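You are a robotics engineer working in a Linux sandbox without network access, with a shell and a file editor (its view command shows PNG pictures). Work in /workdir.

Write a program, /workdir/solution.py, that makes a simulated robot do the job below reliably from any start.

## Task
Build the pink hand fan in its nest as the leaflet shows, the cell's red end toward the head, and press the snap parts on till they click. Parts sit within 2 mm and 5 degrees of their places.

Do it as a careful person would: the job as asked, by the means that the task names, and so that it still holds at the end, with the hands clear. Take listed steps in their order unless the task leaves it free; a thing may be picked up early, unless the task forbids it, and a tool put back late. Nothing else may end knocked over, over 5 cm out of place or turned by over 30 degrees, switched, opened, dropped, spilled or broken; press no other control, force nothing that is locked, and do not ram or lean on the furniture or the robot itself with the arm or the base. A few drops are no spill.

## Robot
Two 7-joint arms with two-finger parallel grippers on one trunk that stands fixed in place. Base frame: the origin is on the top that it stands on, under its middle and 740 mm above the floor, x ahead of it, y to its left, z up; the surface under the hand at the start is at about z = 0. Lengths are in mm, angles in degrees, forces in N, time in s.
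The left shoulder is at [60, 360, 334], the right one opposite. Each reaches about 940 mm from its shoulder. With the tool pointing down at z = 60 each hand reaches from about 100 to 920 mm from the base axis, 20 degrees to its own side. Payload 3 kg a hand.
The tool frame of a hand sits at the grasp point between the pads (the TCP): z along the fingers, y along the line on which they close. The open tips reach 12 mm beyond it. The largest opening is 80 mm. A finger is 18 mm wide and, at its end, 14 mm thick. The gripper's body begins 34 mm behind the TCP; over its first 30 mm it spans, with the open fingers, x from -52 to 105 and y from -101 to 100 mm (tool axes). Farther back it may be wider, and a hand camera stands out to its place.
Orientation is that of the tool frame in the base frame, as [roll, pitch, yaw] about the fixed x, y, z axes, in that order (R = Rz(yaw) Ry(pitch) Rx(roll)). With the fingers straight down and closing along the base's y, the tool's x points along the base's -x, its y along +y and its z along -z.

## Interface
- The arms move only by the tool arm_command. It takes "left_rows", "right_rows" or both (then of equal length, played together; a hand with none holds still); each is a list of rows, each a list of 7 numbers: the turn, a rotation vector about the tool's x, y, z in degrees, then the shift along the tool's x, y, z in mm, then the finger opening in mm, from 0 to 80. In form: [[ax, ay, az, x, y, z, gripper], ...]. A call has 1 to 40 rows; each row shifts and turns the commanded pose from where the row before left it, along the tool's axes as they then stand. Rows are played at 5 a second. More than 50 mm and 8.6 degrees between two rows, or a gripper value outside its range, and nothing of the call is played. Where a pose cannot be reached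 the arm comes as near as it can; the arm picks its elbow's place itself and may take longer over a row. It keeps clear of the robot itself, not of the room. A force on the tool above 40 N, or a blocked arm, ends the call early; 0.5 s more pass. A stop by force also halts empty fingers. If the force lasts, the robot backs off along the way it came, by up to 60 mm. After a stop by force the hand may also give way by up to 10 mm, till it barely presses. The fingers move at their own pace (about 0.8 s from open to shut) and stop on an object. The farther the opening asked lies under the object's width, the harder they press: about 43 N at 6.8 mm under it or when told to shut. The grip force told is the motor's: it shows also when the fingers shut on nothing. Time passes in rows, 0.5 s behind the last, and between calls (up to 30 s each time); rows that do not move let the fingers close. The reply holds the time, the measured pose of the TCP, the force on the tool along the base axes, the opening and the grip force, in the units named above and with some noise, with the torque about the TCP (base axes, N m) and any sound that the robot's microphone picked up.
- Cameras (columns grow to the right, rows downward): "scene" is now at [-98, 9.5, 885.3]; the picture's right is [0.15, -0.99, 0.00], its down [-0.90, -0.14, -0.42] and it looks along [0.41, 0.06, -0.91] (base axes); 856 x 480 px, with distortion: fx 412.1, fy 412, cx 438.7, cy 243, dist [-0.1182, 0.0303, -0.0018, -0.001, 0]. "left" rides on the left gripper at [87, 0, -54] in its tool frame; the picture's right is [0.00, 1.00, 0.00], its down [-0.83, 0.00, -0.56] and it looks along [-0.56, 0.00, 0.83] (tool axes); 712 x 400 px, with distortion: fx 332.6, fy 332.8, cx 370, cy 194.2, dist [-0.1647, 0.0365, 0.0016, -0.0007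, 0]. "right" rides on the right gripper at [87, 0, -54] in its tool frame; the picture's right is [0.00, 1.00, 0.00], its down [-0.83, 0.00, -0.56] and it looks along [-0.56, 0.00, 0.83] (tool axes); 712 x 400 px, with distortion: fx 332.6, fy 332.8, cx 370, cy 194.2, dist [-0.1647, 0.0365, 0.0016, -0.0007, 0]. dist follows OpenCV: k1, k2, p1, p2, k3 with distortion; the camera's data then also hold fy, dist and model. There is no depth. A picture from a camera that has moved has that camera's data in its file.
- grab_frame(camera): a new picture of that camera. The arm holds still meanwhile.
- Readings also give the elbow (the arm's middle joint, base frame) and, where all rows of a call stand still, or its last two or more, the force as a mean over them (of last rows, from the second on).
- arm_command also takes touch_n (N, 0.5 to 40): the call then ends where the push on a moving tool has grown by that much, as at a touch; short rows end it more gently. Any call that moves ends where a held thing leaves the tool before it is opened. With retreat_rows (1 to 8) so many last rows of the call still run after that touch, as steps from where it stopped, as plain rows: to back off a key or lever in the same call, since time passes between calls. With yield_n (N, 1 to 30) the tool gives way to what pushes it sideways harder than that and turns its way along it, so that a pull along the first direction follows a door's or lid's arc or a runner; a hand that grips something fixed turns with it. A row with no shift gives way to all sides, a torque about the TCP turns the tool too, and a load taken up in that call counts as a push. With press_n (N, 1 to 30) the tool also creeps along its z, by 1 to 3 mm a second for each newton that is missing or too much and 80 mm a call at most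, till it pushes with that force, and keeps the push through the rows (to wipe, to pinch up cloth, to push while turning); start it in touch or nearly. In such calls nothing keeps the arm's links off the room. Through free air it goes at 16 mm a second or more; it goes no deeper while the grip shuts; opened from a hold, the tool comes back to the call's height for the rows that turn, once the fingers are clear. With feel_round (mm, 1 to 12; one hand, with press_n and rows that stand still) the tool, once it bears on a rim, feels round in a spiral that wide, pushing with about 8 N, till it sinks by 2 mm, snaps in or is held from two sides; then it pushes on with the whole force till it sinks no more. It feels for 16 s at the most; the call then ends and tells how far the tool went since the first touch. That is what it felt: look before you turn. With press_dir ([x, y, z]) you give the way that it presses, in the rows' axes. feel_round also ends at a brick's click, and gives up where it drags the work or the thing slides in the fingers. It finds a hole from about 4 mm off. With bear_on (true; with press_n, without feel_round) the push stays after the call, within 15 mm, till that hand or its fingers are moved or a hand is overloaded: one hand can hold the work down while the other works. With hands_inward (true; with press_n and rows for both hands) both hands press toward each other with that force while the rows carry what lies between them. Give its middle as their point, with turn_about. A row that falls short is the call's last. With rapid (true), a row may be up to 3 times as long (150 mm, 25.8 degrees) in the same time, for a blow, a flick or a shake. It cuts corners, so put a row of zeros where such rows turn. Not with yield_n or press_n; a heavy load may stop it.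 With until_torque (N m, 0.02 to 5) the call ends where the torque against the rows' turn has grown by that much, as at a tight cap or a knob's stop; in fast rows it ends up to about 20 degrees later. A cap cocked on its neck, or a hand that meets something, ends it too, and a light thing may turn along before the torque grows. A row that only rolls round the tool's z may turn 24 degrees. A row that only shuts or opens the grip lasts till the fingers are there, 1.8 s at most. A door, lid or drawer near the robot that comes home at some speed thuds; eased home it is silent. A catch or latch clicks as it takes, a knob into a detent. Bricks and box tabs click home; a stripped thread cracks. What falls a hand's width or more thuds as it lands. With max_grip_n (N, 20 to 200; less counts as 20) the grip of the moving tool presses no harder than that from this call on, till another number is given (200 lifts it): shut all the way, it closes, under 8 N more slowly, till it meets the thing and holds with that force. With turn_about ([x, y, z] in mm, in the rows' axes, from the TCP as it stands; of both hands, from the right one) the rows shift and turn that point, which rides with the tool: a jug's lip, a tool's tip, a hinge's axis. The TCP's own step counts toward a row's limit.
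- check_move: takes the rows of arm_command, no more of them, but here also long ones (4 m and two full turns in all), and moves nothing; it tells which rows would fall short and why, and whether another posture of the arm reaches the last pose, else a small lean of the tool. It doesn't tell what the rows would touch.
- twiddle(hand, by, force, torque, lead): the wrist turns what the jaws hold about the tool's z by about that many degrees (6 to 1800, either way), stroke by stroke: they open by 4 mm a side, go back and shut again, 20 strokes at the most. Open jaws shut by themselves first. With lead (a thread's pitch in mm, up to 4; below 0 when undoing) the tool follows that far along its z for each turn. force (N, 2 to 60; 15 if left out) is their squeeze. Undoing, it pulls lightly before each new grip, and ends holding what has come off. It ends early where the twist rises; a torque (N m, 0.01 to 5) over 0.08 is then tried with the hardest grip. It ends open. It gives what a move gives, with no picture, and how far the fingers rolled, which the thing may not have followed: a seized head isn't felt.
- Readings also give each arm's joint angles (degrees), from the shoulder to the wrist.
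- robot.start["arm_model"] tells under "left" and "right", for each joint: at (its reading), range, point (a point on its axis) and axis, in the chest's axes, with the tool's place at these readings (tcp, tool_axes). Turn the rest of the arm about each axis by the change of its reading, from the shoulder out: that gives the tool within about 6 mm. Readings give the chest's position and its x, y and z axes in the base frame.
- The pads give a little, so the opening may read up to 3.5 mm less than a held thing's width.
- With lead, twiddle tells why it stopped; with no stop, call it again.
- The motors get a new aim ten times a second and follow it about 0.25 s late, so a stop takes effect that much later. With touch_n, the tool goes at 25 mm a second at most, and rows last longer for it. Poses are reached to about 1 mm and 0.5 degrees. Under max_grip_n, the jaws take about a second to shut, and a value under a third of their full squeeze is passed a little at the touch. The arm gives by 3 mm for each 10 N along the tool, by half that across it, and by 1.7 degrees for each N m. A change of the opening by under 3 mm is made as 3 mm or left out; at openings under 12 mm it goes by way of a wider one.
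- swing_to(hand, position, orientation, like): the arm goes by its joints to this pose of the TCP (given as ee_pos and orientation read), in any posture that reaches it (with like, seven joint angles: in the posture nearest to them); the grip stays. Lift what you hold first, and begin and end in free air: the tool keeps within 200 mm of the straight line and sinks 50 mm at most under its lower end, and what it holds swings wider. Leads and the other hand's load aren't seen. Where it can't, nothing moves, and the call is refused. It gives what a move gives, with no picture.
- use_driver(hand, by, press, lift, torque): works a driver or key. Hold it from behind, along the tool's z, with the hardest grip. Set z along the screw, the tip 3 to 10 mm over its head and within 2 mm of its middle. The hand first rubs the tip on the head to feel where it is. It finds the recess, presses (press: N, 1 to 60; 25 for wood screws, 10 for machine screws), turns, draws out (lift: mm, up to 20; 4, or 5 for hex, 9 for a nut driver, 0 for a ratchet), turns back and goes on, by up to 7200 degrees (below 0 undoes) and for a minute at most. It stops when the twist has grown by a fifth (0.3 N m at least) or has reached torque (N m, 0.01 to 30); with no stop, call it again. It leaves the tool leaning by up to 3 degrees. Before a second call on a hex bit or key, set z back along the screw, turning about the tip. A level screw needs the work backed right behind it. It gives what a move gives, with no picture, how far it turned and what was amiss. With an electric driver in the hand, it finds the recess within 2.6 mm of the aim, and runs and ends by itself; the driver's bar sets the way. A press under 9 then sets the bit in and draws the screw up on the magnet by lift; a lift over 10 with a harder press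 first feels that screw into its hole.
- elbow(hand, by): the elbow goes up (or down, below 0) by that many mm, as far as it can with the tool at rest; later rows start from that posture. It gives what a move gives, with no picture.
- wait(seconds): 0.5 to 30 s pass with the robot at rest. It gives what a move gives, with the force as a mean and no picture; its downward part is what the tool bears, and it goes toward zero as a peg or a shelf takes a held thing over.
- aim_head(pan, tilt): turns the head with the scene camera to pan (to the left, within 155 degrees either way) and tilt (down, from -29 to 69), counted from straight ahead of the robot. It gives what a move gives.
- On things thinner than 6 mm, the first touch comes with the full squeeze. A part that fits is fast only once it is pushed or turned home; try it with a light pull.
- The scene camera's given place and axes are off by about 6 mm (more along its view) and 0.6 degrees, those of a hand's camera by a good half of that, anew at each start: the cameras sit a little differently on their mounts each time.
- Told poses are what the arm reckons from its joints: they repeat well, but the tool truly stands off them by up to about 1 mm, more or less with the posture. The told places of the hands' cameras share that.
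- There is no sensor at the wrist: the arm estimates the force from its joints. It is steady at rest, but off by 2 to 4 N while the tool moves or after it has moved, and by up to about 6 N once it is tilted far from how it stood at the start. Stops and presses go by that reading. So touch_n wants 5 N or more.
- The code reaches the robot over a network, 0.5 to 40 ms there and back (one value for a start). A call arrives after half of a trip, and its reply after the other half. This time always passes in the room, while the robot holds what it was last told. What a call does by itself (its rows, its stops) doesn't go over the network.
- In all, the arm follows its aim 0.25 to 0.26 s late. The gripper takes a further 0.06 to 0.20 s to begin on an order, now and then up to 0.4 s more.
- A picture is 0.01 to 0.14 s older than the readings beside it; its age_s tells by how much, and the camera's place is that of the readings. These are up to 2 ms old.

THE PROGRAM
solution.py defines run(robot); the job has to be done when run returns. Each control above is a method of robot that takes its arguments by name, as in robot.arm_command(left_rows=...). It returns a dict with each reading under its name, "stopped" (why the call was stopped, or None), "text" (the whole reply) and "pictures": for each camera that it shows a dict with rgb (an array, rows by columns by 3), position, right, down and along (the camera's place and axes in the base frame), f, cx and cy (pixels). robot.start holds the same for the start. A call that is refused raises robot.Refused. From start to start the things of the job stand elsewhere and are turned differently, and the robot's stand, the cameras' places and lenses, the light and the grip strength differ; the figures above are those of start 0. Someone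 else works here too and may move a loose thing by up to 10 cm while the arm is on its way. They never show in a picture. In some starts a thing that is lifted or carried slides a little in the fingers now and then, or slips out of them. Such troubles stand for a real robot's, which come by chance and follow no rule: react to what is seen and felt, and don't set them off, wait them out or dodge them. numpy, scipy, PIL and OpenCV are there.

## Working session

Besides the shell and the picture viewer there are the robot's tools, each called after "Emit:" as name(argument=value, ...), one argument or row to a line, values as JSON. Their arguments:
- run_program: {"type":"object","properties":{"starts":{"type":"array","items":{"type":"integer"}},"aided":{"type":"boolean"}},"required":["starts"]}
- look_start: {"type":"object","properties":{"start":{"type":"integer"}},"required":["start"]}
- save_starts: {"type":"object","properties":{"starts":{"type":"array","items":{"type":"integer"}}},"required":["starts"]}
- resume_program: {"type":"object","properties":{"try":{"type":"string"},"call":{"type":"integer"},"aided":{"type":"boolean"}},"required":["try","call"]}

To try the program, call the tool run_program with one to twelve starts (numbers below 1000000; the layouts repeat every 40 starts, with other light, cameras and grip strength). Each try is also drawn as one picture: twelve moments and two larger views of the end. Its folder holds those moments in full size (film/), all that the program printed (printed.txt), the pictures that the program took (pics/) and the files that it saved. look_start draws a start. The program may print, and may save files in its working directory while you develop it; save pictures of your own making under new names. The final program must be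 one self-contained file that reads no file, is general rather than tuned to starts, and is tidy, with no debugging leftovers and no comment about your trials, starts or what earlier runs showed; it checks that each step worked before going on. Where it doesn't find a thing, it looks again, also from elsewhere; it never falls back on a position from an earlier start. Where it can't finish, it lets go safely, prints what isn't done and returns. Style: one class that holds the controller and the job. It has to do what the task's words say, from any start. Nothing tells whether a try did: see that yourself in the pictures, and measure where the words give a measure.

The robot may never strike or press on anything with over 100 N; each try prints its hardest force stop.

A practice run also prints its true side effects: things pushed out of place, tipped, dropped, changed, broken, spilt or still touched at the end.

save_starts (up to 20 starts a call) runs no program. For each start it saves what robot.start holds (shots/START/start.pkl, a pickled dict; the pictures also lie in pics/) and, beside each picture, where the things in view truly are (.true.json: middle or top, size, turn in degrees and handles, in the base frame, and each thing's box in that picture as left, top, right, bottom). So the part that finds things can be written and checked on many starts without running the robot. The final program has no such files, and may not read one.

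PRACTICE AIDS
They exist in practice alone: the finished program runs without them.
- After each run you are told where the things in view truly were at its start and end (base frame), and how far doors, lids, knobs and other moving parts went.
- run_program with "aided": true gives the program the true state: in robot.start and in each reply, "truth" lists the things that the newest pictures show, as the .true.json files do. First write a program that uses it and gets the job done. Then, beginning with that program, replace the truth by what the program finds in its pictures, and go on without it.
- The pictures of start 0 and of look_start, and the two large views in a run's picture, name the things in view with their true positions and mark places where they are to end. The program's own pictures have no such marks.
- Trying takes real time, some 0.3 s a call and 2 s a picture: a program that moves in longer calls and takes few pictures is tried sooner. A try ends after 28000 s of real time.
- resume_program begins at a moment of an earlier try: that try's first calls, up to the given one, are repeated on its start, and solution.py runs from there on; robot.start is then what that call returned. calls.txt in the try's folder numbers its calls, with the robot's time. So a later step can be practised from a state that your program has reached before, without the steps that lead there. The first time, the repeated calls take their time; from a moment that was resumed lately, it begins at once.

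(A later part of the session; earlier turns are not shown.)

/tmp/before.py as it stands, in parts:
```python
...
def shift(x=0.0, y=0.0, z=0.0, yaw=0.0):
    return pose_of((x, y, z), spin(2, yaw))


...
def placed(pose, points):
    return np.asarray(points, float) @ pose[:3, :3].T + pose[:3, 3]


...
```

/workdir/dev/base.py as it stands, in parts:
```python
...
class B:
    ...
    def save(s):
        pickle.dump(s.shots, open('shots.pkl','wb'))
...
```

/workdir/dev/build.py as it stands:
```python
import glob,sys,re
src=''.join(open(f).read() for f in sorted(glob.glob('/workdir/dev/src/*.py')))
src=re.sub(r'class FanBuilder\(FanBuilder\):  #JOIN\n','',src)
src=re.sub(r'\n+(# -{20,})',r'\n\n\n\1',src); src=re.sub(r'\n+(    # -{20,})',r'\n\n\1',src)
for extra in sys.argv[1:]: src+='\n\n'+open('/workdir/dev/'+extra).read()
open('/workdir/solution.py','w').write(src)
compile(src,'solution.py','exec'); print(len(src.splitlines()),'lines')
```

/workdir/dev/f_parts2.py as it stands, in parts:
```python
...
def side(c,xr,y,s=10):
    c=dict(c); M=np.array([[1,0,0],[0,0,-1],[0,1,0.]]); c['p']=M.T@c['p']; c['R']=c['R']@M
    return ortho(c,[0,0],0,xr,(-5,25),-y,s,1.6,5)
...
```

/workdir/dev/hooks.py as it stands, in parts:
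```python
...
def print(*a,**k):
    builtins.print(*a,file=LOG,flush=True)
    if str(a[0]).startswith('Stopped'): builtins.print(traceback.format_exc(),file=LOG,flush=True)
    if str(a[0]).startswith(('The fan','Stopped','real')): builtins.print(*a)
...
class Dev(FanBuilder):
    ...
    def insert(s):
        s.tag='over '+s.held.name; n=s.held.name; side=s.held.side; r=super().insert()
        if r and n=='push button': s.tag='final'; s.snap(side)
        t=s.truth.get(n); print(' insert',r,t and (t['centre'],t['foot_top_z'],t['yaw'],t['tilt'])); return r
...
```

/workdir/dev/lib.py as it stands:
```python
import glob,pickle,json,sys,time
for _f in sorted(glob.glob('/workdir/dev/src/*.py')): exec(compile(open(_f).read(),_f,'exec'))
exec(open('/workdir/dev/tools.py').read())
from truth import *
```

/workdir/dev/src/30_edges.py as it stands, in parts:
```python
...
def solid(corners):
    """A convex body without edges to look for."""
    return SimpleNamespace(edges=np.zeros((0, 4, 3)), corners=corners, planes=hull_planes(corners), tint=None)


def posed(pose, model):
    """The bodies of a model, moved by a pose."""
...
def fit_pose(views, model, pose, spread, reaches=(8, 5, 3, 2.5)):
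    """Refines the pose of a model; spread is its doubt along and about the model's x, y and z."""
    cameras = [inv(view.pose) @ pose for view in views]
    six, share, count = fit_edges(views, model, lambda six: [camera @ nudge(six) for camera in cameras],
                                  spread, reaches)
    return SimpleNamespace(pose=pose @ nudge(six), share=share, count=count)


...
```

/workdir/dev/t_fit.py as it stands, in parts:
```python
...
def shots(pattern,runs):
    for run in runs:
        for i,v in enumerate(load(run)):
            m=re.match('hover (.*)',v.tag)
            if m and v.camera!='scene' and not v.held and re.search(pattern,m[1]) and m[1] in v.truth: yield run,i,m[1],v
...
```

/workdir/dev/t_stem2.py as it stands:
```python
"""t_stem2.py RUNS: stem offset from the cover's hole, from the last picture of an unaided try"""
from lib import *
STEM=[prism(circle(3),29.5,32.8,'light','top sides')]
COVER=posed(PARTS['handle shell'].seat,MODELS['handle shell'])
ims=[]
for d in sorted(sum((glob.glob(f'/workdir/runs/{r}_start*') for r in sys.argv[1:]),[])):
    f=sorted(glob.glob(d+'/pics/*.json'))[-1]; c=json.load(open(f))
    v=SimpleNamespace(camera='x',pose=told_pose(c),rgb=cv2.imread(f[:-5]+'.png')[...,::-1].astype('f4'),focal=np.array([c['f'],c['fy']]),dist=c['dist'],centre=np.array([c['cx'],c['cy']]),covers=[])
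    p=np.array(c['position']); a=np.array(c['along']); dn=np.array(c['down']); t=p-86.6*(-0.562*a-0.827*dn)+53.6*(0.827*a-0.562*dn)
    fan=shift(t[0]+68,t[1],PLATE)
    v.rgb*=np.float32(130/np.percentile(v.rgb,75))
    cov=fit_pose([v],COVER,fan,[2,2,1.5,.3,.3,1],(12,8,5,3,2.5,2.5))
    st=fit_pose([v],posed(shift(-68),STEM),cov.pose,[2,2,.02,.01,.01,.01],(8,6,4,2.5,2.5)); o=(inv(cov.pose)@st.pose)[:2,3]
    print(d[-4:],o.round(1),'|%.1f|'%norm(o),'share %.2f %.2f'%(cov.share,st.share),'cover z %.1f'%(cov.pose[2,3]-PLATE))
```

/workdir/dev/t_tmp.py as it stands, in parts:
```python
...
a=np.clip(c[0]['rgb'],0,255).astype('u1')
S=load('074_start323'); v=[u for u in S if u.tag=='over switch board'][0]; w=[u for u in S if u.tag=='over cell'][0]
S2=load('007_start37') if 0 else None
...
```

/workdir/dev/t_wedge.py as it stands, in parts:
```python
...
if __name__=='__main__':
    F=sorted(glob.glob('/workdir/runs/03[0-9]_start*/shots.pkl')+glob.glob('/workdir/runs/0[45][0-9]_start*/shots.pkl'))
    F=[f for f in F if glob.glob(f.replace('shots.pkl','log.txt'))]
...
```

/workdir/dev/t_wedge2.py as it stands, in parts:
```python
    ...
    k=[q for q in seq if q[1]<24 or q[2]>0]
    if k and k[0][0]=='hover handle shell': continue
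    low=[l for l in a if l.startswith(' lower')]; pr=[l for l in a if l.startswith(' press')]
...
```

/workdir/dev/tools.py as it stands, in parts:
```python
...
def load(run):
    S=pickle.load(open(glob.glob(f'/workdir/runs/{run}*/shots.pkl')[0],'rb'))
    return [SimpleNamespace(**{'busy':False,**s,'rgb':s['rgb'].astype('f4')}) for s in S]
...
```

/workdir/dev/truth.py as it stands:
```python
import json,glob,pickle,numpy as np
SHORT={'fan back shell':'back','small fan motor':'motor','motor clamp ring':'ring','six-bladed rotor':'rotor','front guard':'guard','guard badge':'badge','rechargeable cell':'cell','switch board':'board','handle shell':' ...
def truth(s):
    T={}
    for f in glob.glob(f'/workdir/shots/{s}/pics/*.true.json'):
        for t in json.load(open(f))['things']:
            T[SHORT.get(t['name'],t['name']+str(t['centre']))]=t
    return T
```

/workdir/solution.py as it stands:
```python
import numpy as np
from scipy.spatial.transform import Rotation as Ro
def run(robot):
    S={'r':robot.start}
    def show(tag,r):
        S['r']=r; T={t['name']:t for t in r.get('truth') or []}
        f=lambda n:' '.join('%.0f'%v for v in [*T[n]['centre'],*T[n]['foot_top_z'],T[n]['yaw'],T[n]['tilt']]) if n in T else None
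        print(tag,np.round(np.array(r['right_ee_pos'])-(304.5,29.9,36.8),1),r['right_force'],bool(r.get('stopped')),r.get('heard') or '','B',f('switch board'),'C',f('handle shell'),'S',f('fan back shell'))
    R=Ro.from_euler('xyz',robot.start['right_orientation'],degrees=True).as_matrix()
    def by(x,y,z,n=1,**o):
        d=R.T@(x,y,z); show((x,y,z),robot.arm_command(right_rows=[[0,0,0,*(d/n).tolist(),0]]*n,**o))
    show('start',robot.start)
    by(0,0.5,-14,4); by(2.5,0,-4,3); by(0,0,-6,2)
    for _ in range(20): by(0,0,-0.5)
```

Emit:
resume_program(
  try="074_start323",
  call=406,
  aided=true,
)

```text
start 323: the program ran to its end; ended at 521 s after 23 calls; force stops 0; side effects: hf cover is still touched; picture: runs/080_start323/film.png
truly, at the start (base frame, mm): fan back shell middle [366.0, 215.0, 10.0], turned -85.0 degrees; small fan motor middle [104.0, -220.0, 13.0], turned -98.0 degrees; switch board middle [257.0, -257.0, 10.0], turned -152.0 degrees; motor clamp ring middle [423.0, -329.0, 5.0], turned 14.0 degrees; six-bladed rotor middle [295.0, -319.0, 7.0], turned -110.0 degrees; front guard middle [538.0, 393.0, 16.0], turned -160.0 degrees; guard badge middle [407.0, -227.0, 5.0], turned 151.0 degrees; rechargeable cell middle [396.0, 26.0, 19.0], turned -65.0 degrees; handle shell middle [361.0, 375.0, 9.0], turned -18.0 degrees; push button middle [455.0, -107.0, 5.0], turned -35.0 degrees; hand fan leaflet middle [610.0, 54.0, 133.0], turned -88.0 degrees; unfinished fan middle [381.0, -463.0, 34.0], turned -93.0 degrees; unfinished fan middle [466.0, -547.0, 34.0], turned -87.0 degrees; cell rest middle [288.0, -135.0, 9.0], turned -90.0 degrees; unfinished fan middle [291.0, -549.0, 34.0], turned -85.0 degrees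; unfinished fan middle [466.0, -628.0, 34.0], turned -92.0 degrees
truly, at the end (base frame, mm): fan back shell middle [352.0, 30.0, 20.0], turned -90.0 degrees; switch board middle [340.0, 30.0, 34.0], turned -90.0 degrees; six-bladed rotor middle [413.0, 30.0, 37.0], turned -28.0 degrees; front guard middle [412.0, 30.0, 40.0], turned 160.0 degrees; guard badge middle [412.0, 30.0, 53.0], turned 171.0 degrees; rechargeable cell middle [286.0, 30.0, 24.0], turned -90.0 degrees; handle shell middle [304.0, 30.0, 30.0], turned -90.0 degrees; push button middle [455.0, -107.0, 5.0], turned -35.0 degrees; cell rest middle [288.0, -135.0, 9.0], turned -90.0 degrees; hand fan leaflet middle [610.0, 54.0, 133.0], turned -88.0 degrees
[-0.7 -0.2 10.8] [1.1, -0.6, 1.4] False  B 340 30 34 24 44 -90 0 C 304 30 40 31 49 -90 0 S 352 30 20 10 30 -90 0
(0, 0, -0.5) [-0.5  0.1  9.8] [0.8, 0.9, 0.8] False  B 340 30 34 24 44 -90 0 C 304 30 39 30 48 -90 0 S 352 30 20 10 30 -90 0
(0, 0, -0.5) [-0.5  0.   9.9] [0.9, 1.0, 0.9] False  B 340 30 34 24 44 -90 0 C 304 30 39 30 48 -90 0 S 352 30 20 10 30 -90 0
(0, 0, -0.5) [-0.6 -0.4  8.6] [0.6, 0.6, 0.9] False  B 340 30 34 24 44 -90 0 C 304 30 38 29 47 -90 0 S 352 30 20 10 30 -90 0
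(0, 0, -0.5) [-0.6 -0.4  8.7] [0.5, 0.7, 0.8] False  B 340 30 34 24 44 -90 0 C 304 30 38 29 47 -90 0 S 352 30 20 10 30 -90 0
(0, 0, -0.5) [-0.6 -0.4  7.5] [2.4, -1.1, 0.6] False  B 340 30 34 24 44 -90 0 C 304 30 37 28 45 -90 0 S 352 30 20 10 30 -90 0
(0, 0, -0.5) [-0.5 -0.3  7.7] [2.4, -1.3, 0.6] False  B 340 30 34 24 44 -90 0 C 304 30 37 28 46 -90 0 S 352 30 20 10 30 -90 0
(0, 0, -0.5) [-0.6 -0.2  6.7] [1.1, -1.1, 1.2] False  B 340 30 34 24 44 -90 0 C 304 30 36 27 45 -90 0 S 352 30 20 10 30 -90 0
(0, 0, -0.5) [-0.6 -0.2  7. ] [0.9, 0.2, 1.5] False  B 340 30 34 24 44 -90 0 C 304 30 36 27 45 -90 0 S 352 30 20 10 30 -90 0
(0, 0, -0.5) [-0.6 -0.2  5.9] [0.5, -0.7, 0.9] False  B 340 30 34 24 44 -90 0 C 304 30 35 26 44 -90 0 S 352 30 20 10 30 -90 0
(0, 0, -0.5) [-0.5 -0.2  5.9] [0.5, -0.7, 0.7] False  B 340 30 34 24 44 -90 0 C 304 30 35 26 44 -90 0 S 352 30 20 10 30 -90 0
(0, 0, -0.5) [-0.6  0.   4.9] [1.1, -1.6, 0.8] False  B 340 30 34 24 44 -90 0 C 304 30 34 25 43 -90 0 S 352 30 20 10 30 -90 0
(0, 0, -0.5) [-0.5  0.   5. ] [1.0, -1.6, 0.9] False  B 340 30 34 24 44 -90 0 C 304 30 34 25 43 -90 0 S 352 30 20 10 30 -90 0
(0, 0, -0.5) [-0.7  0.   3.5] [1.3, 0.8, 1.7] False  B 340 30 34 24 44 -90 0 C 304 30 33 24 42 -90 0 S 352 30 20 10 30 -90 0
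(0, 0, -0.5) [-0.6  0.   3.6] [1.4, 0.7, 1.7] False  B 340 30 34 24 44 -90 0 C 304 30 33 24 42 -90 0 S 352 30 20 10 30 -90 0
(0, 0, -0.5) [-0.8 -0.1  2.9] [1.7, 0.5, 0.8] False  B 340 30 34 24 44 -90 0 C 304 30 32 23 41 -90 0 S 352 30 20 10 30 -90 0
(0, 0, -0.5) [-0.8 -0.1  3. ] [1.7, 0.4, 0.8] False  B 340 30 34 24 44 -90 0 C 304 30 32 23 41 -90 0 S 352 30 20 10 30 -90 0
(0, 0, -0.5) [-0.7 -0.2  1.8] [0.6, -0.5, -0.3] False  B 340 30 34 24 44 -90 0 C 304 30 31 22 40 -90 0 S 352 30 20 10 30 -90 0
(0, 0, -0.5) [-0.7 -0.2  1.8] [0.6, -0.5, -0.3] False  B 340 30 34 24 44 -90 0 C 304 30 31 22 40 -90 0 S 352 30 20 10 30 -90 0
(0, 0, -0.5) [-0.7 -0.1  1. ] [0.4, -0.2, 2.1] False  B 340 30 34 24 44 -90 0 C 304 30 30 21 39 -90 0 S 352 30 20 10 30 -90 0
```

```bash
cd /workdir/dev; python build.py hooks.py >/dev/null; cat > /tmp/g.py <<'E'
import sys; sys.path.insert(0,'/workdir/dev')
from lib import *
rows=[]
for d in sorted(glob.glob('/workdir/runs/07[0134]_start*')):
    try: S=pickle.load(open(d+'/shots.pkl','rb'))
    except Exception as e: continue
    g=[s for s in S if s['tag']=='gauge']
    o=[s for s in S if s['tag']=='over handle shell']
    b=[s for s in S if s['tag']=='over switch board']
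    if not g or not o: continue
    v=SimpleNamespace(**g[0]); v.rgb=v.rgb.astype('f4'); side=v.camera
    hole=v.nest_for[side]@v.fan@HOLE; shell=posed(inv(HOLE)@PARTS['handle shell'].seat,MODELS['handle shell'])
    hole=fit_pose([v],shell,hole,[1,1,.5,.05,.05,.5],(6,4,2.5,2.5)).pose
    stem=fit_pose([v],STEM,hole,[2,2,.02,.01,.01,.01],(8,6,4,2.5,2.5)).pose
    off=(inv(hole)@stem)[:2,3]; T=o[-1]['truth']; U=g[0]['truth']
    rel=lambda T,n:np.subtract(T[n]['centre'],T['back shell']['centre'])[:2] if T else None
    print(d[-12:],b[-1]['camera'][0],side[0],off.round(1),T and rel(T,'switch board'),U and rel(U,'switch board'),U and rel(U,'handle shell'))
    rows.append(off)
rows=np.array(rows); ok=norm(rows,axis=1)<1.1; print(rows[ok].mean(0),rows[ok].std(0),ok.sum(),len(ok))
E
python /tmp/g.py; python t_stem2.py 051 052 | cut -c1-40 | paste - - -
```

```text
073_start312 l l [-0.2  0.2] [-12.  -1.] [-11.   0.] [-48.   0.]
073_start313 r r [0.2 0.3] [-11.   0.] [-11.   1.] [-48.   0.]
073_start314 l l [-0.  -0.5] [-12.   0.] [-12.   0.] [-49.   0.]
073_start315 l r [-0.4 -0.4] [-12.   0.] [-12.   0.] [-48.   0.]
073_start316 r r [-0.  -0.1] [-11.   0.] [-12.   0.] [-49.   0.]
073_start317 r r [ 0.3 -0.2] [-12.   0.] [-12.   0.] [-49.   0.]
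073_start318 l r [0.3 0. ] [-12.   0.] [-12.   0.] [-49.   0.]
073_start319 l r [0.1 0.3] [-12.   0.] [-12.   0.] [-48.   0.]
073_start321 l l [ 0.1 -0.8] [-12.   0.] [-12.   0.] [-49.   0.]
073_start322 r l [ 0.1 -0.4] [-12.   0.] [-12.   0.] [-49.   0.]
073_start347 l l [-0.  -0.4] [-12.   0.] [-12.   0.] [-49.   0.]
074_start320 r l [ 0.3 -0.1] [-12.   0.] [-12.   0.] [-49.   0.]
074_start323 l r [ 1.6 -1. ] [-12.   0.] [-10.  -1.] [-48.   0.]
074_start324 r r [0.2 0.3] [-13.   0.] [-12.   0.] [-49.   0.]
074_start325 r l [-0.1  0. ] [-12.   1.] [-13.   0.] [-49.   0.]
074_start326 l r [ 0.2 -0.2] [-12.  -1.] [-12.  -1.] [-49.   0.]
074_start327 r r [0.3 0.3] [-11.   1.] [-12.   0.] [-49.   0.]
074_start328 l r [ 0.3 -0. ] [-12.   0.] [-12.   0.] [-49.   0.]
074_start329 l l [-0.  -0.3] [-12.  -1.] [-12.  -1.] [-49.   0.]
074_start330 l r [0.2 0.2] [-12.   0.] [-12.   0.] [-49.   0.]
074_start331 l r [-0.2 -0.4] [-12.   0.] [-12.   0.] [-49.   0.]
074_start332 r r [-0.1  0.2] [-13.   0.] [-13.   1.] [-49.   0.]
074_start333 r l [-0.3  0.1] [-12.   0.] [-13.   0.] [-49.   0.]
[ 0.05 -0.1 ] [0.2 0.3] 22 23
2034 [0.2 0.4] |0.4| share 0.88 0.80 cov	2035 [0.4 0.2] |0.4| share 0.91 0.80 cov	2036 [ 0.3 -0.4] |0.5| share 0.89 0.80 c
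2037 [0.2 0.5] |0.5| share 0.91 0.80 cov	2038 [-0.1 -0.8] |0.8| share 0.88 0.80 c	2039 [ 0.2 -0.1] |0.3| share 0.91 0.80 c
2040 [-0.3 -0.8] |0.8| share 0.88 0.80 c	2041 [ 0.1 -0.2] |0.2| share 0.90 0.80 c	2042 [0.4 0.1] |0.4| share 0.91 0.90 cov
2043 [-0.  -0.5] |0.5| share 0.94 0.80 c	2044 [0.2 0.3] |0.4| share 0.89 0.90 cov	2045 [ 0.3 -0.1] |0.4| share 0.93 0.90 c
2046 [-0.3 -0. ] |0.3| share 0.91 0.90 c	2047 [ 0.1 -0.3] |0.3| share 0.89 0.80 c	2048 [ 0.4 -0.6] |0.7| share 0.91 0.90 c
2049 [ 1.7 -1.3] |2.1| share 0.94 0.90 c	2050 [ 1.7 -0.1] |1.7| share 0.95 0.80 c	2051 [ 0.1 -0.6] |0.6| share 0.89 0.80 c
2052 [0.1 0.1] |0.1| share 0.90 0.90 cov	2053 [0.4 0.1] |0.5| share 0.91 0.90 cov	2054 [-0.2 -0.4] |0.5| share 0.89 0.80 c
2055 [-0.2  0. ] |0.2| share 0.90 0.90 c	2056 [-0.2 -0.2] |0.3| share 0.91 0.80 c	2057 [ 0.3 -0.4] |0.5| share 0.92 0.90 c
```

```bash
cd /workdir; cat > dev/order.py <<'E'
import numpy as np
from scipy.spatial.transform import Rotation as Ro
def run(robot):
    S={'r':robot.start,'last':None}; L=open('log.txt','w')
    def show(tag,r,force=False):
        S['r']=r; T={t['name']:t for t in r.get('truth') or []}
        f=lambda n:' '.join('%.0f'%v for v in [*T[n]['centre'][:2],T[n]['foot_top_z'][0],T[n]['yaw'],T[n]['tilt']]) if n in T else None
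        now=f('switch board'),f('fan back shell')
        if force or now!=S['last']: print(tag,np.round(np.array(r['right_ee_pos'])-(304.5,29.9,36.8),1),r['right_force'],r.get('heard') or '','B',now[0],'S',now[1],'C',f('handle shell'),file=L,flush=True)
        S['last']=now
    R=Ro.from_euler('xyz',robot.start['right_orientation'],degrees=True).as_matrix()
    def by(x,y,z,n=1,force=False,**o):
        d=R.T@(x,y,z); show((x,y,z),robot.arm_command(right_rows=[[0,0,0,*(d/n).tolist(),0]]*n,**o),force)
    show('start',robot.start)
    by(0,0.5,-14,4); by(2.5,0,-4,3); by(0,0,-6,2); by(0,0,-4,2)
    for dx in (1.0,-1.0,1.0,-1.0,1.3,-1.3):
        x,y,z=np.array(S['r']['right_ee_pos'])-(304.5,29.9,36.8)
        by(dx-0.55-x,0,7-z,3,True)
        for _ in range(10):
            if S['r']['right_ee_pos'][2]-36.8<1.4 or S['r']['right_force'][2]>4: break
            by(0,0,-1,3)
        show('low',S['r'],True); by(0,0,5,3)
E
cp dev/order.py solution.py
```

```text
(no output)
```

Emit:
resume_program(
  try="074_start323",
  call=406,
  aided=true,
)

```text
start 323: the program ran to its end; ended at 567 s after 57 calls; force stops 0; side effects: hf cover is still touched; picture: runs/081_start323/film.png
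truly, at the start (base frame, mm): fan back shell middle [366.0, 215.0, 10.0], turned -85.0 degrees; small fan motor middle [104.0, -220.0, 13.0], turned -98.0 degrees; switch board middle [257.0, -257.0, 10.0], turned -152.0 degrees; motor clamp ring middle [423.0, -329.0, 5.0], turned 14.0 degrees; six-bladed rotor middle [295.0, -319.0, 7.0], turned -110.0 degrees; front guard middle [538.0, 393.0, 16.0], turned -160.0 degrees; guard badge middle [407.0, -227.0, 5.0], turned 151.0 degrees; rechargeable cell middle [396.0, 26.0, 19.0], turned -65.0 degrees; handle shell middle [361.0, 375.0, 9.0], turned -18.0 degrees; push button middle [455.0, -107.0, 5.0], turned -35.0 degrees; hand fan leaflet middle [610.0, 54.0, 133.0], turned -88.0 degrees; unfinished fan middle [381.0, -463.0, 34.0], turned -93.0 degrees; unfinished fan middle [466.0, -547.0, 34.0], turned -87.0 degrees; cell rest middle [288.0, -135.0, 9.0], turned -90.0 degrees; unfinished fan middle [291.0, -549.0, 34.0], turned -85.0 degrees; unfinished fan middle [466.0, -628.0, 34.0], turned -92.0 degrees
truly, at the end (base frame, mm): fan back shell middle [352.0, 30.0, 20.0], turned -90.0 degrees; switch board middle [340.0, 30.0, 34.0], turned -87.0 degrees; six-bladed rotor middle [413.0, 30.0, 37.0], turned -22.0 degrees; front guard middle [412.0, 30.0, 40.0], turned 160.0 degrees; guard badge middle [412.0, 30.0, 53.0], turned 171.0 degrees; rechargeable cell middle [286.0, 30.0, 24.0], turned -90.0 degrees; handle shell middle [303.0, 29.0, 35.0], turned -90.0 degrees; push button middle [455.0, -107.0, 5.0], turned -35.0 degrees; cell rest middle [288.0, -135.0, 9.0], turned -90.0 degrees; hand fan leaflet middle [610.0, 54.0, 133.0], turned -88.0 degrees
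```

```bash
cd /workdir; cat $(ls -d runs/* | tail -1)/log.txt | sed 's/np.float64//g' | cut -c1-200
```

```text
start [-2.8 -1.1 34.7] [0.3, -1.7, 1.9]  B 340 30 24 -90 0 S 352 30 10 -90 0 C 302 29 55 -90 0
((0.7500000000000113), 0, (-0.20000000000000284)) [ 0.8 -0.1  6.7] [0.2, -0.3, 2.1]  B 341 30 24 -90 0 S 353 30 10 -90 0 C 305 30 27 -90 0
(0, 0, -1) [ 0.4 -0.3  2.6] [1.8, -0.3, 1.0]  B 342 30 24 -88 0 S 353 30 10 -90 0 C 305 30 23 -90 0
low [0.6 0.1 1.1] [1.7, -1.0, 2.3]  B 342 30 24 -88 0 S 353 30 10 -90 0 C 305 30 21 -90 0
((-1.7499999999999887), 0, (1.6999999999999957)) [-1.8 -0.2  7.5] [1.7, -1.2, 0.2]  B 341 30 24 -88 0 S 353 30 10 -90 0 C 303 30 28 -90 0
(0, 0, -1) [-1.7 -0.6  6. ] [1.0, -2.0, 0.7]  B 341 30 24 -89 0 S 353 30 10 -90 0 C 303 29 27 -90 0
(0, 0, -1) [-1.2 -0.1  2. ] [2.6, 0.1, -0.2]  B 340 30 24 -91 0 S 352 30 10 -90 0 C 303 30 22 -90 0
low [-1.2  0.   1. ] [2.5, -0.4, 0.9]  B 340 30 24 -91 0 S 352 30 10 -90 0 C 303 30 21 -90 0
((1.8499999999999772), 0, (0.5999999999999943)) [0.9 0.1 7. ] [-0.2, -0.2, -1.3]  B 341 30 24 -91 0 S 353 30 10 -90 0 C 305 30 28 -90 0
(0, 0, -1) [0.6 0.  2.7] [0.9, -0.4, 0.7]  B 342 30 24 -89 0 S 354 30 10 -90 0 C 305 30 23 -90 0
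low [0.7 0.1 1.2] [2.2, -0.7, 2.2]  B 342 30 24 -89 0 S 354 30 10 -90 0 C 305 30 21 -90 0
((-1.9499999999999773), 0, (1.3999999999999986)) [-1.6 -0.5  6.3] [1.9, 1.3, -0.3]  B 341 30 24 -89 0 S 354 30 10 -90 0 C 303 30 27 -90 0
(0, 0, -1) [-1.5 -0.4  2.1] [0.4, 0.2, -0.4]  B 341 30 24 -89 0 S 352 30 10 -90 0 C 303 30 23 -90 0
low [-1.2 -0.3  0.9] [1.5, -0.9, 0.5]  B 341 30 24 -89 0 S 352 30 10 -90 0 C 303 30 21 -90 0
((2.25), 0, (1.0)) [ 0.5 -0.3  6.6] [1.3, -1.1, -0.1]  B 341 30 24 -89 0 S 353 30 10 -90 0 C 305 30 27 -90 0
(0, 0, -1) [ 0.7 -0.2  2.3] [0.1, -1.3, 0.6]  B 342 30 24 -90 0 S 354 30 10 -90 0 C 305 30 23 -90 0
low [0.7 0.  1.1] [0.2, -0.7, 1.6]  B 342 30 24 -90 0 S 354 30 10 -90 0 C 305 30 22 -90 0
((-2.1500000000000115), 0, (1.2999999999999972)) [-1.8 -0.5  7.7] [2.1, -0.5, -1.1]  B 342 30 24 -90 0 S 354 30 10 -90 0 C 303 29 28 -90 0
(0, 0, -1) [-1.6 -0.4  6.6] [2.8, 0.0, -0.3]  B 341 29 24 -90 0 S 354 30 10 -90 0 C 303 29 27 -90 0
(0, 0, -1) [-1.3 -0.2  2.5] [1.8, 0.2, 0.8]  B 340 30 24 -87 0 S 352 30 10 -90 0 C 303 29 23 -90 0
low [-1.4 -0.4  1.2] [1.6, -1.0, -0.1]  B 340 30 24 -87 0 S 352 30 10 -90 0 C 303 29 22 -90 0
```

```bash
cd /workdir; cat > dev/order.py <<'E'
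import numpy as np
from scipy.spatial.transform import Rotation as Ro
STEP=1.5
def run(robot):
    S={'r':robot.start,'last':None}; L=open('log.txt','w')
    def show(tag,r,force=False):
        S['r']=r; T=S['T']={t['name']:t for t in r.get('truth') or []}
        f=lambda n:' '.join('%.0f'%v for v in [*T[n]['centre'][:2],T[n]['foot_top_z'][0],T[n]['yaw'],T[n]['tilt']]) if n in T else None
        if force: print(tag,np.round(np.array(r['right_ee_pos'])-(304.5,29.9,36.8),1),r['right_force'][2],r.get('heard') or '','B',f('switch board'),'S',f('fan back shell'),file=L,flush=True)
    R=Ro.from_euler('xyz',robot.start['right_orientation'],degrees=True).as_matrix()
    def by(x,y,z,n=1,force=False,**o):
        d=R.T@(x,y,z); show('%.1f'%z,robot.arm_command(right_rows=[[0,0,0,*(d/n).tolist(),0]]*n,**o),force)
    show('start',robot.start)
    by(0,0.5,-14,4); by(2.5,0,-4,3); by(0,0,-6,2)
    for k in range(24):
        dx=(0.5,-0.9)[k%2]
        x,y,z=np.array(S['r']['right_ee_pos'])-(304.5,29.9,36.8)
        by(dx-x,0,10-z,3); z=S['r']['right_ee_pos'][2]-36.8
        by(0,0,-z,int(np.ceil(z/STEP)),True,touch_n=7)
        b=S['T']['switch board']
        if b['tilt']>0 or b['foot_top_z'][0]<24 or S['r'].get('heard'): break
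        by(0,0,9,3)
E
cp dev/order.py solution.py
```

```text
(no output)
```

Emit:
resume_program(
  try="074_start323",
  call=406,
  aided=true,
)

```text
start 323: the program ran to its end; ended at 579 s after 53 calls; force stops 0; side effects: hf cover is still touched; picture: runs/082_start323/film.png
truly, at the start (base frame, mm): fan back shell middle [366.0, 215.0, 10.0], turned -85.0 degrees; small fan motor middle [104.0, -220.0, 13.0], turned -98.0 degrees; switch board middle [257.0, -257.0, 10.0], turned -152.0 degrees; motor clamp ring middle [423.0, -329.0, 5.0], turned 14.0 degrees; six-bladed rotor middle [295.0, -319.0, 7.0], turned -110.0 degrees; front guard middle [538.0, 393.0, 16.0], turned -160.0 degrees; guard badge middle [407.0, -227.0, 5.0], turned 151.0 degrees; rechargeable cell middle [396.0, 26.0, 19.0], turned -65.0 degrees; handle shell middle [361.0, 375.0, 9.0], turned -18.0 degrees; push button middle [455.0, -107.0, 5.0], turned -35.0 degrees; hand fan leaflet middle [610.0, 54.0, 133.0], turned -88.0 degrees; unfinished fan middle [381.0, -463.0, 34.0], turned -93.0 degrees; unfinished fan middle [466.0, -547.0, 34.0], turned -87.0 degrees; cell rest middle [288.0, -135.0, 9.0], turned -90.0 degrees; unfinished fan middle [291.0, -549.0, 34.0], turned -85.0 degrees; unfinished fan middle [466.0, -628.0, 34.0], turned -92.0 degrees
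truly, at the end (base frame, mm): fan back shell middle [354.0, 30.0, 20.0], turned -90.0 degrees; switch board middle [343.0, 29.0, 34.0], turned -94.0 degrees; six-bladed rotor middle [414.0, 31.0, 37.0], turned -47.0 degrees; front guard middle [414.0, 31.0, 40.0], turned 161.0 degrees; guard badge middle [414.0, 31.0, 53.0], turned 171.0 degrees; rechargeable cell middle [288.0, 30.0, 24.0], turned -89.0 degrees; handle shell middle [305.0, 30.0, 30.0], turned -90.0 degrees; push button middle [455.0, -107.0, 5.0], turned -35.0 degrees; cell rest middle [288.0, -135.0, 9.0], turned -90.0 degrees; hand fan leaflet middle [610.0, 54.0, 133.0], turned -88.0 degrees
```

```bash
cd /workdir; cat $(ls -d runs/* | tail -1)/log.txt | sed 's/np.float64//g' | cut -c1-200
```

```text
-9.6 [ 0.5 -0.1  0.8] 0.2  B 342 30 24 -90 0 S 354 30 10 -90 0
-9.9 [-0.8  0.   1. ] 3.3  B 340 30 24 -90 0 S 352 30 10 -90 0
-9.4 [0.7 0.1 0.9] 1.5  B 342 30 24 -90 0 S 354 30 10 -90 0
-10.4 [-0.5  0.2  0.9] 0.3  B 341 30 24 -90 0 S 352 30 10 -90 0
-9.8 [ 0.2 -0.2  0.9] 2.7  B 342 29 24 -89 0 S 354 30 10 -90 0
-10.0 [-0.6  0.   0.9] 1.6  B 340 30 24 -91 0 S 353 30 10 -90 0
-9.6 [ 0.5 -0.3  0.9] 2.1  B 342 30 24 -90 0 S 354 30 10 -90 0
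-9.4 [-0.6  0.1  0.8] 0.8  B 340 30 24 -90 0 S 353 30 10 -90 0
-9.7 [0.3 0.  1. ] 5.1  B 342 30 24 -90 0 S 354 30 10 -90 0
-9.6 [-0.5  0.3  0.8] 0.7  B 340 30 24 -89 0 S 352 30 10 -90 0
-9.8 [0.3 0.4 0.8] 1.5  B 342 30 24 -90 0 S 354 30 10 -90 0
-9.8 [-0.7  0.   1.1] 0.8  B 340 30 24 -91 0 S 352 30 10 -90 0
-10.2 [ 0.6 -0.1  0.8] 1.5  B 342 30 24 -90 0 S 354 30 10 -90 0
-10.4 [-0.9 -0.2  1. ] 1.9  B 340 29 24 -93 0 S 352 30 10 -90 0
-10.0 [ 0.7 -0.5  0.8] 1.1  B 342 29 24 -90 0 S 354 30 10 -90 0
-10.2 [-0.6 -0.1  0.8] 2.8  B 340 30 24 -90 0 S 352 30 10 -90 0
-9.8 [0.8 0.3 0.8] 1.6  B 343 29 24 -94 1 S 354 30 10 -90 0
```

```bash
cd /workdir/dev; cat > /tmp/g2.py <<'E'
import sys; sys.path.insert(0,'/workdir/dev')
from lib import *
rows=[]
for d in sorted(glob.glob('/workdir/runs/0[2-7]*_start*')):
    try: S=pickle.load(open(d+'/shots.pkl','rb'))
    except Exception as e: continue
    o=[i for i,s in enumerate(S) if s['tag']=='over handle shell']
    if len(o)!=1 or not S[o[0]]['truth']: continue
    after=[s for s in S[o[0]+1:] if 'handle shell' in s['built']]
    if not after: continue
    T,U=S[o[0]]['truth'],after[0]['truth']
    if 'back shell' not in T or 'switch board' not in U: continue
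    c=lambda T,n:np.array(T[n]['centre'][:2])
    dS=np.mean([c(U,n)-c(T,n) for n in ('back shell','front guard','badge')],0)
    b=U['switch board']; w=b['foot_top_z'][0]<24 or b['tilt']>0
    tool=S[o[0]]['tool']; fwd=int(np.sign(tool[0,0]))
    rows.append((int(d.split('/')[-1][:3]),S[o[0]]['camera']=='left',fwd,*(c(U,'back shell')-c(T,'back shell')),*(c(U,'handle shell')-c(U,'back shell')),w,*(c(U,'switch board')-c(U,'back shell'))))
    if w: print(d[-12:],rows[-1][1:])
R=np.array(rows,float); np.save('/tmp/R.npy',R)
print(len(R),R[:,7].sum())
for name,m in [('all',R[:,0]>0),('>=040',R[:,0]>=40),('left',R[:,1]==1),('right',R[:,1]==0),('fwd+',R[:,2]>0),('fwd-',R[:,2]<0),('wedged',R[:,7]>0)]:
    print(name,m.sum(),R[m,3:].mean(0).round(2),R[m,3:5].std(0).round(2))
E
python /tmp/g2.py | sed 's/np.float64//g'
```

```text
025_start114 (True, -1, (0.0), (0.0), (-49.0), (0.0), True, (-11.0), (0.0))
026_start140 (False, -1, (1.0), (-1.0), (-49.0), (0.0), True, (-11.0), (1.0))
026_start158 (False, -1, (0.0), (0.0), (-48.0), (0.0), True, (-10.0), (1.0))
032_start202 (True, -1, (0.0), (0.0), (-49.0), (0.0), True, (-11.0), (-1.0))
036_start265 (False, -1, (0.0), (0.0), (-48.0), (0.0), True, (-10.0), (1.0))
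036_start273 (False, -1, (0.0), (0.0), (-49.0), (0.0), True, (-13.0), (0.0))
037_start276 (False, 1, (-1.0), (0.0), (-48.0), (0.0), True, (-14.0), (0.0))
038_start290 (False, -1, (-1.0), (0.0), (-48.0), (0.0), True, (-10.0), (0.0))
41_start1018 (True, -1, (1.0), (0.0), (-49.0), (0.0), True, (-11.0), (0.0))
42_start1047 (False, -1, (1.0), (0.0), (-49.0), (0.0), True, (-11.0), (0.0))
42_start1048 (False, 1, (0.0), (0.0), (-48.0), (0.0), True, (-10.0), (0.0))
47_start2028 (False, -1, (0.0), (0.0), (-49.0), (0.0), True, (-11.0), (1.0))
48_start3040 (True, 1, (1.0), (-1.0), (-49.0), (0.0), True, (-14.0), (0.0))
/049_start69 (False, -1, (1.0), (0.0), (-49.0), (0.0), True, (-11.0), (1.0))
50_start1053 (True, -1, (1.0), (0.0), (-49.0), (0.0), True, (-11.0), (0.0))
050_start282 (True, -1, (1.0), (1.0), (-49.0), (-1.0), True, (-11.0), (1.0))
050_start294 (False, 1, (1.0), (0.0), (-49.0), (0.0), True, (-11.0), (0.0))
050_start299 (True, -1, (0.0), (0.0), (-49.0), (0.0), True, (-11.0), (0.0))
071_start310 (True, -1, (0.0), (0.0), (-49.0), (0.0), True, (-14.0), (1.0))
074_start323 (False, -1, (1.0), (0.0), (-48.0), (0.0), True, (-10.0), (-1.0))
228 20.0
all 228 [  0.42   0.03 -48.75  -0.01   0.09 -12.06   0.04] [0.63 0.55]
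>=040 125 [  0.47   0.02 -48.77  -0.03   0.1  -12.02   0.1 ] [0.63 0.51]
left 91 [  0.45  -0.13 -48.82   0.01   0.09 -12.13   0.03] [0.6  0.45]
right 137 [  0.4    0.13 -48.71  -0.02   0.09 -12.01   0.04] [0.64 0.58]
fwd+ 44 [  0.07   0.25 -48.55  -0.05   0.09 -12.09  -0.07] [0.78 0.61]
fwd- 184 [  0.51  -0.03 -48.8    0.     0.09 -12.05   0.06] [0.55 0.52]
wedged 20 [  0.35  -0.05 -48.7   -0.05   1.   -11.3    0.25] [0.65 0.38]
```

```bash
cd /workdir/dev; grep -n "def fit_edges" -A42 src/30_edges.py | cut -c1-150; grep -n "def fit_pose" -A14 src/30_edges.py | cut -c1-150; cat lib.py | head -30; nproc
```

```text
142:def fit_edges(views, model, poses_for, spread, reaches):
143-    """Fits the numbers, each expected within its spread of 0, from which poses_for gives the model in each camera.
144-
145-    Returns them with the share of the model's visible edge points that the pictures bear out, and their count.
146-    """
147-    spread, numbers = np.asarray(spread, float), np.zeros(len(spread))
148-
149-    def misses(values):
150-        return np.concatenate([((project(view, placed(pose, point)) - pixel) * normal).sum(1) for view, pose,
151-                               (point, pixel, normal, _) in zip(views, poses_for(values * spread), edges)])
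152-
153-    for reach in reaches:
154-        edges = [find_edges(view, model, pose, reach) for view, pose in zip(views, poses_for(numbers * spread))]
155-        strength, miss = np.concatenate([edge[3] for edge in edges]), misses(numbers)
156-        slopes = np.array([(misses(numbers + step) - miss) / 1e-3 for step in 1e-3 * np.eye(len(spread))]).T
157-        change = np.zeros(len(spread))
158-        for scale in reach * np.array([1, 0.5, 0.25, 0.17, 0.17, 0.17]):
159-            weighted = slopes.T * strength ** 2 / (scale ** 2 + (miss + slopes @ change) ** 2)
160-            change = -np.linalg.solve(weighted @ slopes + np.eye(len(spread)), weighted @ miss + numbers)
161-        numbers = numbers + change
162-    agree = (np.abs(misses(numbers)) < 0.8) & (strength > 0.3)
163-    return numbers * spread, agree.sum() / max(len(agree), 1), agree.sum()
164-
165-
166-def fit_pose(views, model, pose, spread, reaches=(8, 5, 3, 2.5)):
167-    """Refines the pose of a model; spread is its doubt along and about the model's x, y and z."""
168-    cameras = [inv(view.pose) @ pose for view in views]
169-    six, share, count = fit_edges(views, model, lambda six: [camera @ nudge(six) for camera in cameras],
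170-                                  spread, reaches)
171-    return SimpleNamespace(pose=pose @ nudge(six), share=share, count=count)
172-
173-
174-def edge_field(view):
175-    """For each pixel the direction of its edge as a doubled angle, so that it reads the same on any background."""
176-    smooth = cv2.GaussianBlur(view.rgb, (0, 0), 0.9)
177-    across, down = cv2.Sobel(smooth, -1, 1, 0) / 8, cv2.Sobel(smooth, -1, 0, 1) / 8
178-    field = np.dstack([(across ** 2 - down ** 2).sum(2), 2 * (across * down).sum(2)])
179-    return field / ((across ** 2 + down ** 2).sum(2, keepdims=True) + 25)
180-
181-
182-def shows(view, body):
183-    """How plainly, from 0 to 1, a view shows the edges of a body that is given in the camera's frame."""
184-    point, along = body.edges[:, 0], body.edges[:, 1]
166:def fit_pose(views, model, pose, spread, reaches=(8, 5, 3, 2.5)):
167-    """Refines the pose of a model; spread is its doubt along and about the model's x, y and z."""
168-    cameras = [inv(view.pose) @ pose for view in views]
169-    six, share, count = fit_edges(views, model, lambda six: [camera @ nudge(six) for camera in cameras],
170-                                  spread, reaches)
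171-    return SimpleNamespace(pose=pose @ nudge(six), share=share, count=count)
172-
173-
174-def edge_field(view):
175-    """For each pixel the direction of its edge as a doubled angle, so that it reads the same on any background."""
176-    smooth = cv2.GaussianBlur(view.rgb, (0, 0), 0.9)
177-    across, down = cv2.Sobel(smooth, -1, 1, 0) / 8, cv2.Sobel(smooth, -1, 0, 1) / 8
178-    field = np.dstack([(across ** 2 - down ** 2).sum(2), 2 * (across * down).sum(2)])
179-    return field / ((across ** 2 + down ** 2).sum(2, keepdims=True) + 25)
180-
import glob,pickle,json,sys,time
for _f in sorted(glob.glob('/workdir/dev/src/*.py')): exec(compile(open(_f).read(),_f,'exec'))
exec(open('/workdir/dev/tools.py').read())
from truth import *
2
```

```bash
cd /workdir/dev; cat > /tmp/g3.py <<'E'
import sys; sys.path.insert(0,'/workdir/dev')
from lib import *
out=[]
for d in sorted(glob.glob('/workdir/runs/0[3-7]*_start*')):
    if int(d.split('/')[-1][:3])<36: continue
    try: S=pickle.load(open(d+'/shots.pkl','rb'))
    except Exception as e: continue
    o=[i for i,s in enumerate(S) if s['tag']=='over handle shell']; b=[i for i,s in enumerate(S) if s['tag']=='over switch board']
    if len(o)!=1 or not S[o[0]]['truth'] or not b: continue
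    after=[s for s in S[o[0]+1:] if 'handle shell' in s['built']]
    if not after or 'back shell' not in S[o[0]]['truth']: continue
    out.append((d,S[o[0]],S[b[-1]],after[0]['truth']))
pickle.dump(out,open('/tmp/cover_shots.pkl','wb')); print(len(out))
E
python /tmp/g3.py; cat > /tmp/g4.py <<'E'
import sys; sys.path.insert(0,'/workdir/dev')
from lib import *
D=pickle.load(open('/tmp/cover_shots.pkl','rb')); rows=[]
def fits(d):
    v=SimpleNamespace(**d); v.rgb=v.rgb.astype('f4'); h=d['held']
    v.covers=list(v.covers)+posed(inv(d['mount'])@h['pose'],MODELS[h['name']])
    fan=[body for name in d['built'] for body in posed(PARTS[name].seat,MODELS[name])]
    covers,nest=[solid(b.corners) for b in fan],d['nest_for'][v.camera]
    fit=fit_pose([v],NEST+posed(d['fan'],covers),nest,[1.2,1.2,0.6,0.02,0.02,0.2],(8,5,3,2.5)); nest=fit.pose if fit.share>0.6 and fit.count>40 else nest
    n=len(MODELS['back shell']); blocks=posed(shift(z=-PLATE),[solid(b.corners) for b in NEST]); r=[]
    for model,sx in ((blocks+fan[:n]+covers[n:],0.5),(blocks+fan[:n]+covers[n:],2.0),(blocks+fan,2.0)):
        f=fit_pose([v],model,nest@shift(z=PLATE),[sx,0.8,0.02,0.01,0.01,0.4],(4,2.5,2.5)); r+=[(inv(nest)@f.pose)[0,3],f.count]
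    t=np.mean([placed(inv(nest),d['truth'][k]['centre'])[0]+off for k,off in (('back shell',60),('front guard',0),('badge',0),('rotor',0),('clamp ring',0)) if k in d['truth']])
    return [t,*r]
for d,o,b,U in D:
    T=o['truth']; c=lambda T,n:np.array(T[n]['centre'][0])
    rows.append([np.mean([c(U,n)-c(T,n) for n in ('back shell','front guard','badge')]),np.sign(o['tool'][0,0]),*fits(o),np.sign(b['tool'][0,0]),*fits(b)])
R=np.array(rows); np.save('/tmp/R4.npy',R)
E
time python /tmp/g4.py; python - <<'E'
import numpy as np
np.set_printoptions(suppress=True,precision=2,linewidth=200)
R=np.load('/tmp/R4.npy'); names='shift fwd true narrow n wide n all n | fwd true narrow n wide n all n'; print(names)
for m in (R[:,1]<0,R[:,1]>0):
    print(m.sum(),R[m].mean(0)); print('  ',R[m].std(0)); print('   corr shift',np.corrcoef(R[m].T)[0]); print('   corr true ',np.corrcoef(R[m].T)[2])
E
```

```text
158
shift fwd true narrow n wide n all n | fwd true narrow n wide n all n
126 [  0.52  -1.    -0.05   0.31   9.29   0.42   9.37   0.85  24.98  -0.92  -0.04   0.09  64.75   0.1   64.97  -0.23 165.25]
   [ 0.56  0.    0.56  0.31  1.1   0.44  1.01  0.38  3.21  0.39  0.54  0.32  6.96  0.35  7.03  0.37 14.  ]
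   corr shift [ 1.     nan -0.38 -0.05  0.06 -0.11 -0.09 -0.19  0.01 -0.04 -0.38 -0.24  0.06 -0.24  0.04 -0.25 -0.04]
   corr true  [-0.38   nan  1.    0.46 -0.05  0.37  0.09  0.49  0.16 -0.01  0.71  0.53  0.03  0.54  0.05  0.52  0.16]
32 [  0.06   1.     0.29   0.     5.25   0.     5.25   0.24  65.44  -0.94   0.13   0.29  66.     0.31  66.28   0.04 164.88]
   [ 0.83  0.    0.59  0.    1.03  0.    1.03  0.38  8.79  0.35  0.57  0.3   6.02  0.32  5.94  0.32 12.45]
   corr shift [ 1.     nan -0.59 -0.19  0.09 -0.19  0.09 -0.7   0.16  0.2  -0.3  -0.52 -0.27 -0.51 -0.31 -0.39 -0.25]
   corr true  [-0.59   nan  1.    0.11  0.25  0.11  0.25  0.63  0.29 -0.06  0.34  0.53  0.08  0.53  0.14  0.52  0.1 ]
real	2m17.077s
user	2m13.137s
sys	0m0.266s
numpy/lib/_function_base_impl.py:3065: RuntimeWarning: invalid value encountered in divide
  c /= stddev[:, None]
numpy/lib/_function_base_impl.py:3066: RuntimeWarning: invalid value encountered in divide
  c /= stddev[None, :]
```

```bash
cd /workdir/dev; cat > /tmp/g5.py <<'E'
import sys; sys.path.insert(0,'/workdir/dev')
from lib import *
D=pickle.load(open('/tmp/cover_shots.pkl','rb')); rows=[]
for path,d,b,U in D:
    v=SimpleNamespace(**d); v.rgb=v.rgb.astype('f4'); h=d['held']
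    v.covers=list(v.covers)+posed(inv(d['mount'])@h['pose'],MODELS[h['name']])
    fan=[body for name in d['built'] for body in posed(PARTS[name].seat,MODELS[name])]
    covers,nest=[solid(b.corners) for b in fan],d['nest_for'][v.camera]
    fit=fit_pose([v],NEST+posed(d['fan'],covers),nest,[1.2,1.2,0.6,0.02,0.02,0.2],(8,5,3,2.5)); nest=fit.pose if fit.share>0.6 and fit.count>40 else nest
    n=len(MODELS['back shell']); blocks=posed(shift(z=-PLATE),[solid(b.corners) for b in NEST])
    A=fit_pose([v],blocks+fan[:n]+covers[n:],nest@shift(z=PLATE),[0.5,0.8,0.02,0.01,0.01,0.4],(4,2.5,2.5))
    C=fit_pose([v],blocks+fan,nest@d['fan'],[0.3,0.3,0.02,0.01,0.01,0.15],(4,2.5,2.5))
    at=lambda P:placed(inv(nest)@P,(-108.5,0,0))[:2]-(-108.5,0)
    T=d['truth']; c=lambda T,n:placed(inv(nest),T[n]['centre'])[:2]
    rows.append([np.sign(d['tool'][0,0]),*np.mean([c(U,n)-c(T,n) for n in ('back shell','cell')],0),*at(A.pose if A.share>0.6 else nest),*at(nest@d['fan']),*at(C.pose),A.count,fit.count,fit.share,v.camera=='left'])
np.save('/tmp/R5.npy',np.array(rows))
E
time python /tmp/g5.py; python - <<'E'
import numpy as np
np.set_printoptions(suppress=True,precision=2,linewidth=200)
R=np.load('/tmp/R5.npy')
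for m in (R[:,0]<0,R[:,0]>0):
    r=R[m]; print(len(r),r.mean(0),'\n  ',r.std(0))
    for k in (0,1):
        for nm,j in (('prev',5),('all',7)):
            x=r[:,3+k]-r[:,j+k]; print('  axis',k,nm,'mean diff %.2f sd %.2f'%(x.mean(),x.std()),'slope %.2f corr %.2f'%(np.polyfit(x,r[:,1+k],1)[0],np.corrcoef(x,r[:,1+k])[0,1]))
E
```

```text
126 [ -1.     0.52  -0.02   0.31  -0.04   0.09  -0.07   0.73  -0.04   9.29 117.1    0.93   0.43] 
   [0.   0.56 0.41 0.31 0.31 0.32 0.34 0.37 0.38 1.1  3.8  0.03 0.49]
  axis 0 prev mean diff 0.22 sd 0.20 slope 0.83 corr 0.30
  axis 0 all mean diff -0.43 sd 0.17 slope 1.08 corr 0.33
  axis 1 prev mean diff 0.03 sd 0.26 slope 0.02 corr 0.01
  axis 1 all mean diff 0.00 sd 0.17 slope 0.33 corr 0.14
32 [ 1.    0.06  0.17  0.   -0.09  0.29 -0.18  0.24 -0.16  5.25 58.97  1.    0.22] 
   [0.   0.83 0.46 0.   0.47 0.3  0.27 0.37 0.39 1.03 1.74 0.   0.41]
  axis 0 prev mean diff -0.29 sd 0.30 slope 1.44 corr 0.52
  axis 0 all mean diff -0.24 sd 0.37 slope 1.54 corr 0.70
  axis 1 prev mean diff 0.09 sd 0.36 slope 0.05 corr 0.04
  axis 1 all mean diff 0.07 sd 0.25 slope -0.07 corr -0.04
real	1m3.889s
user	1m2.205s
sys	0m0.367s
```

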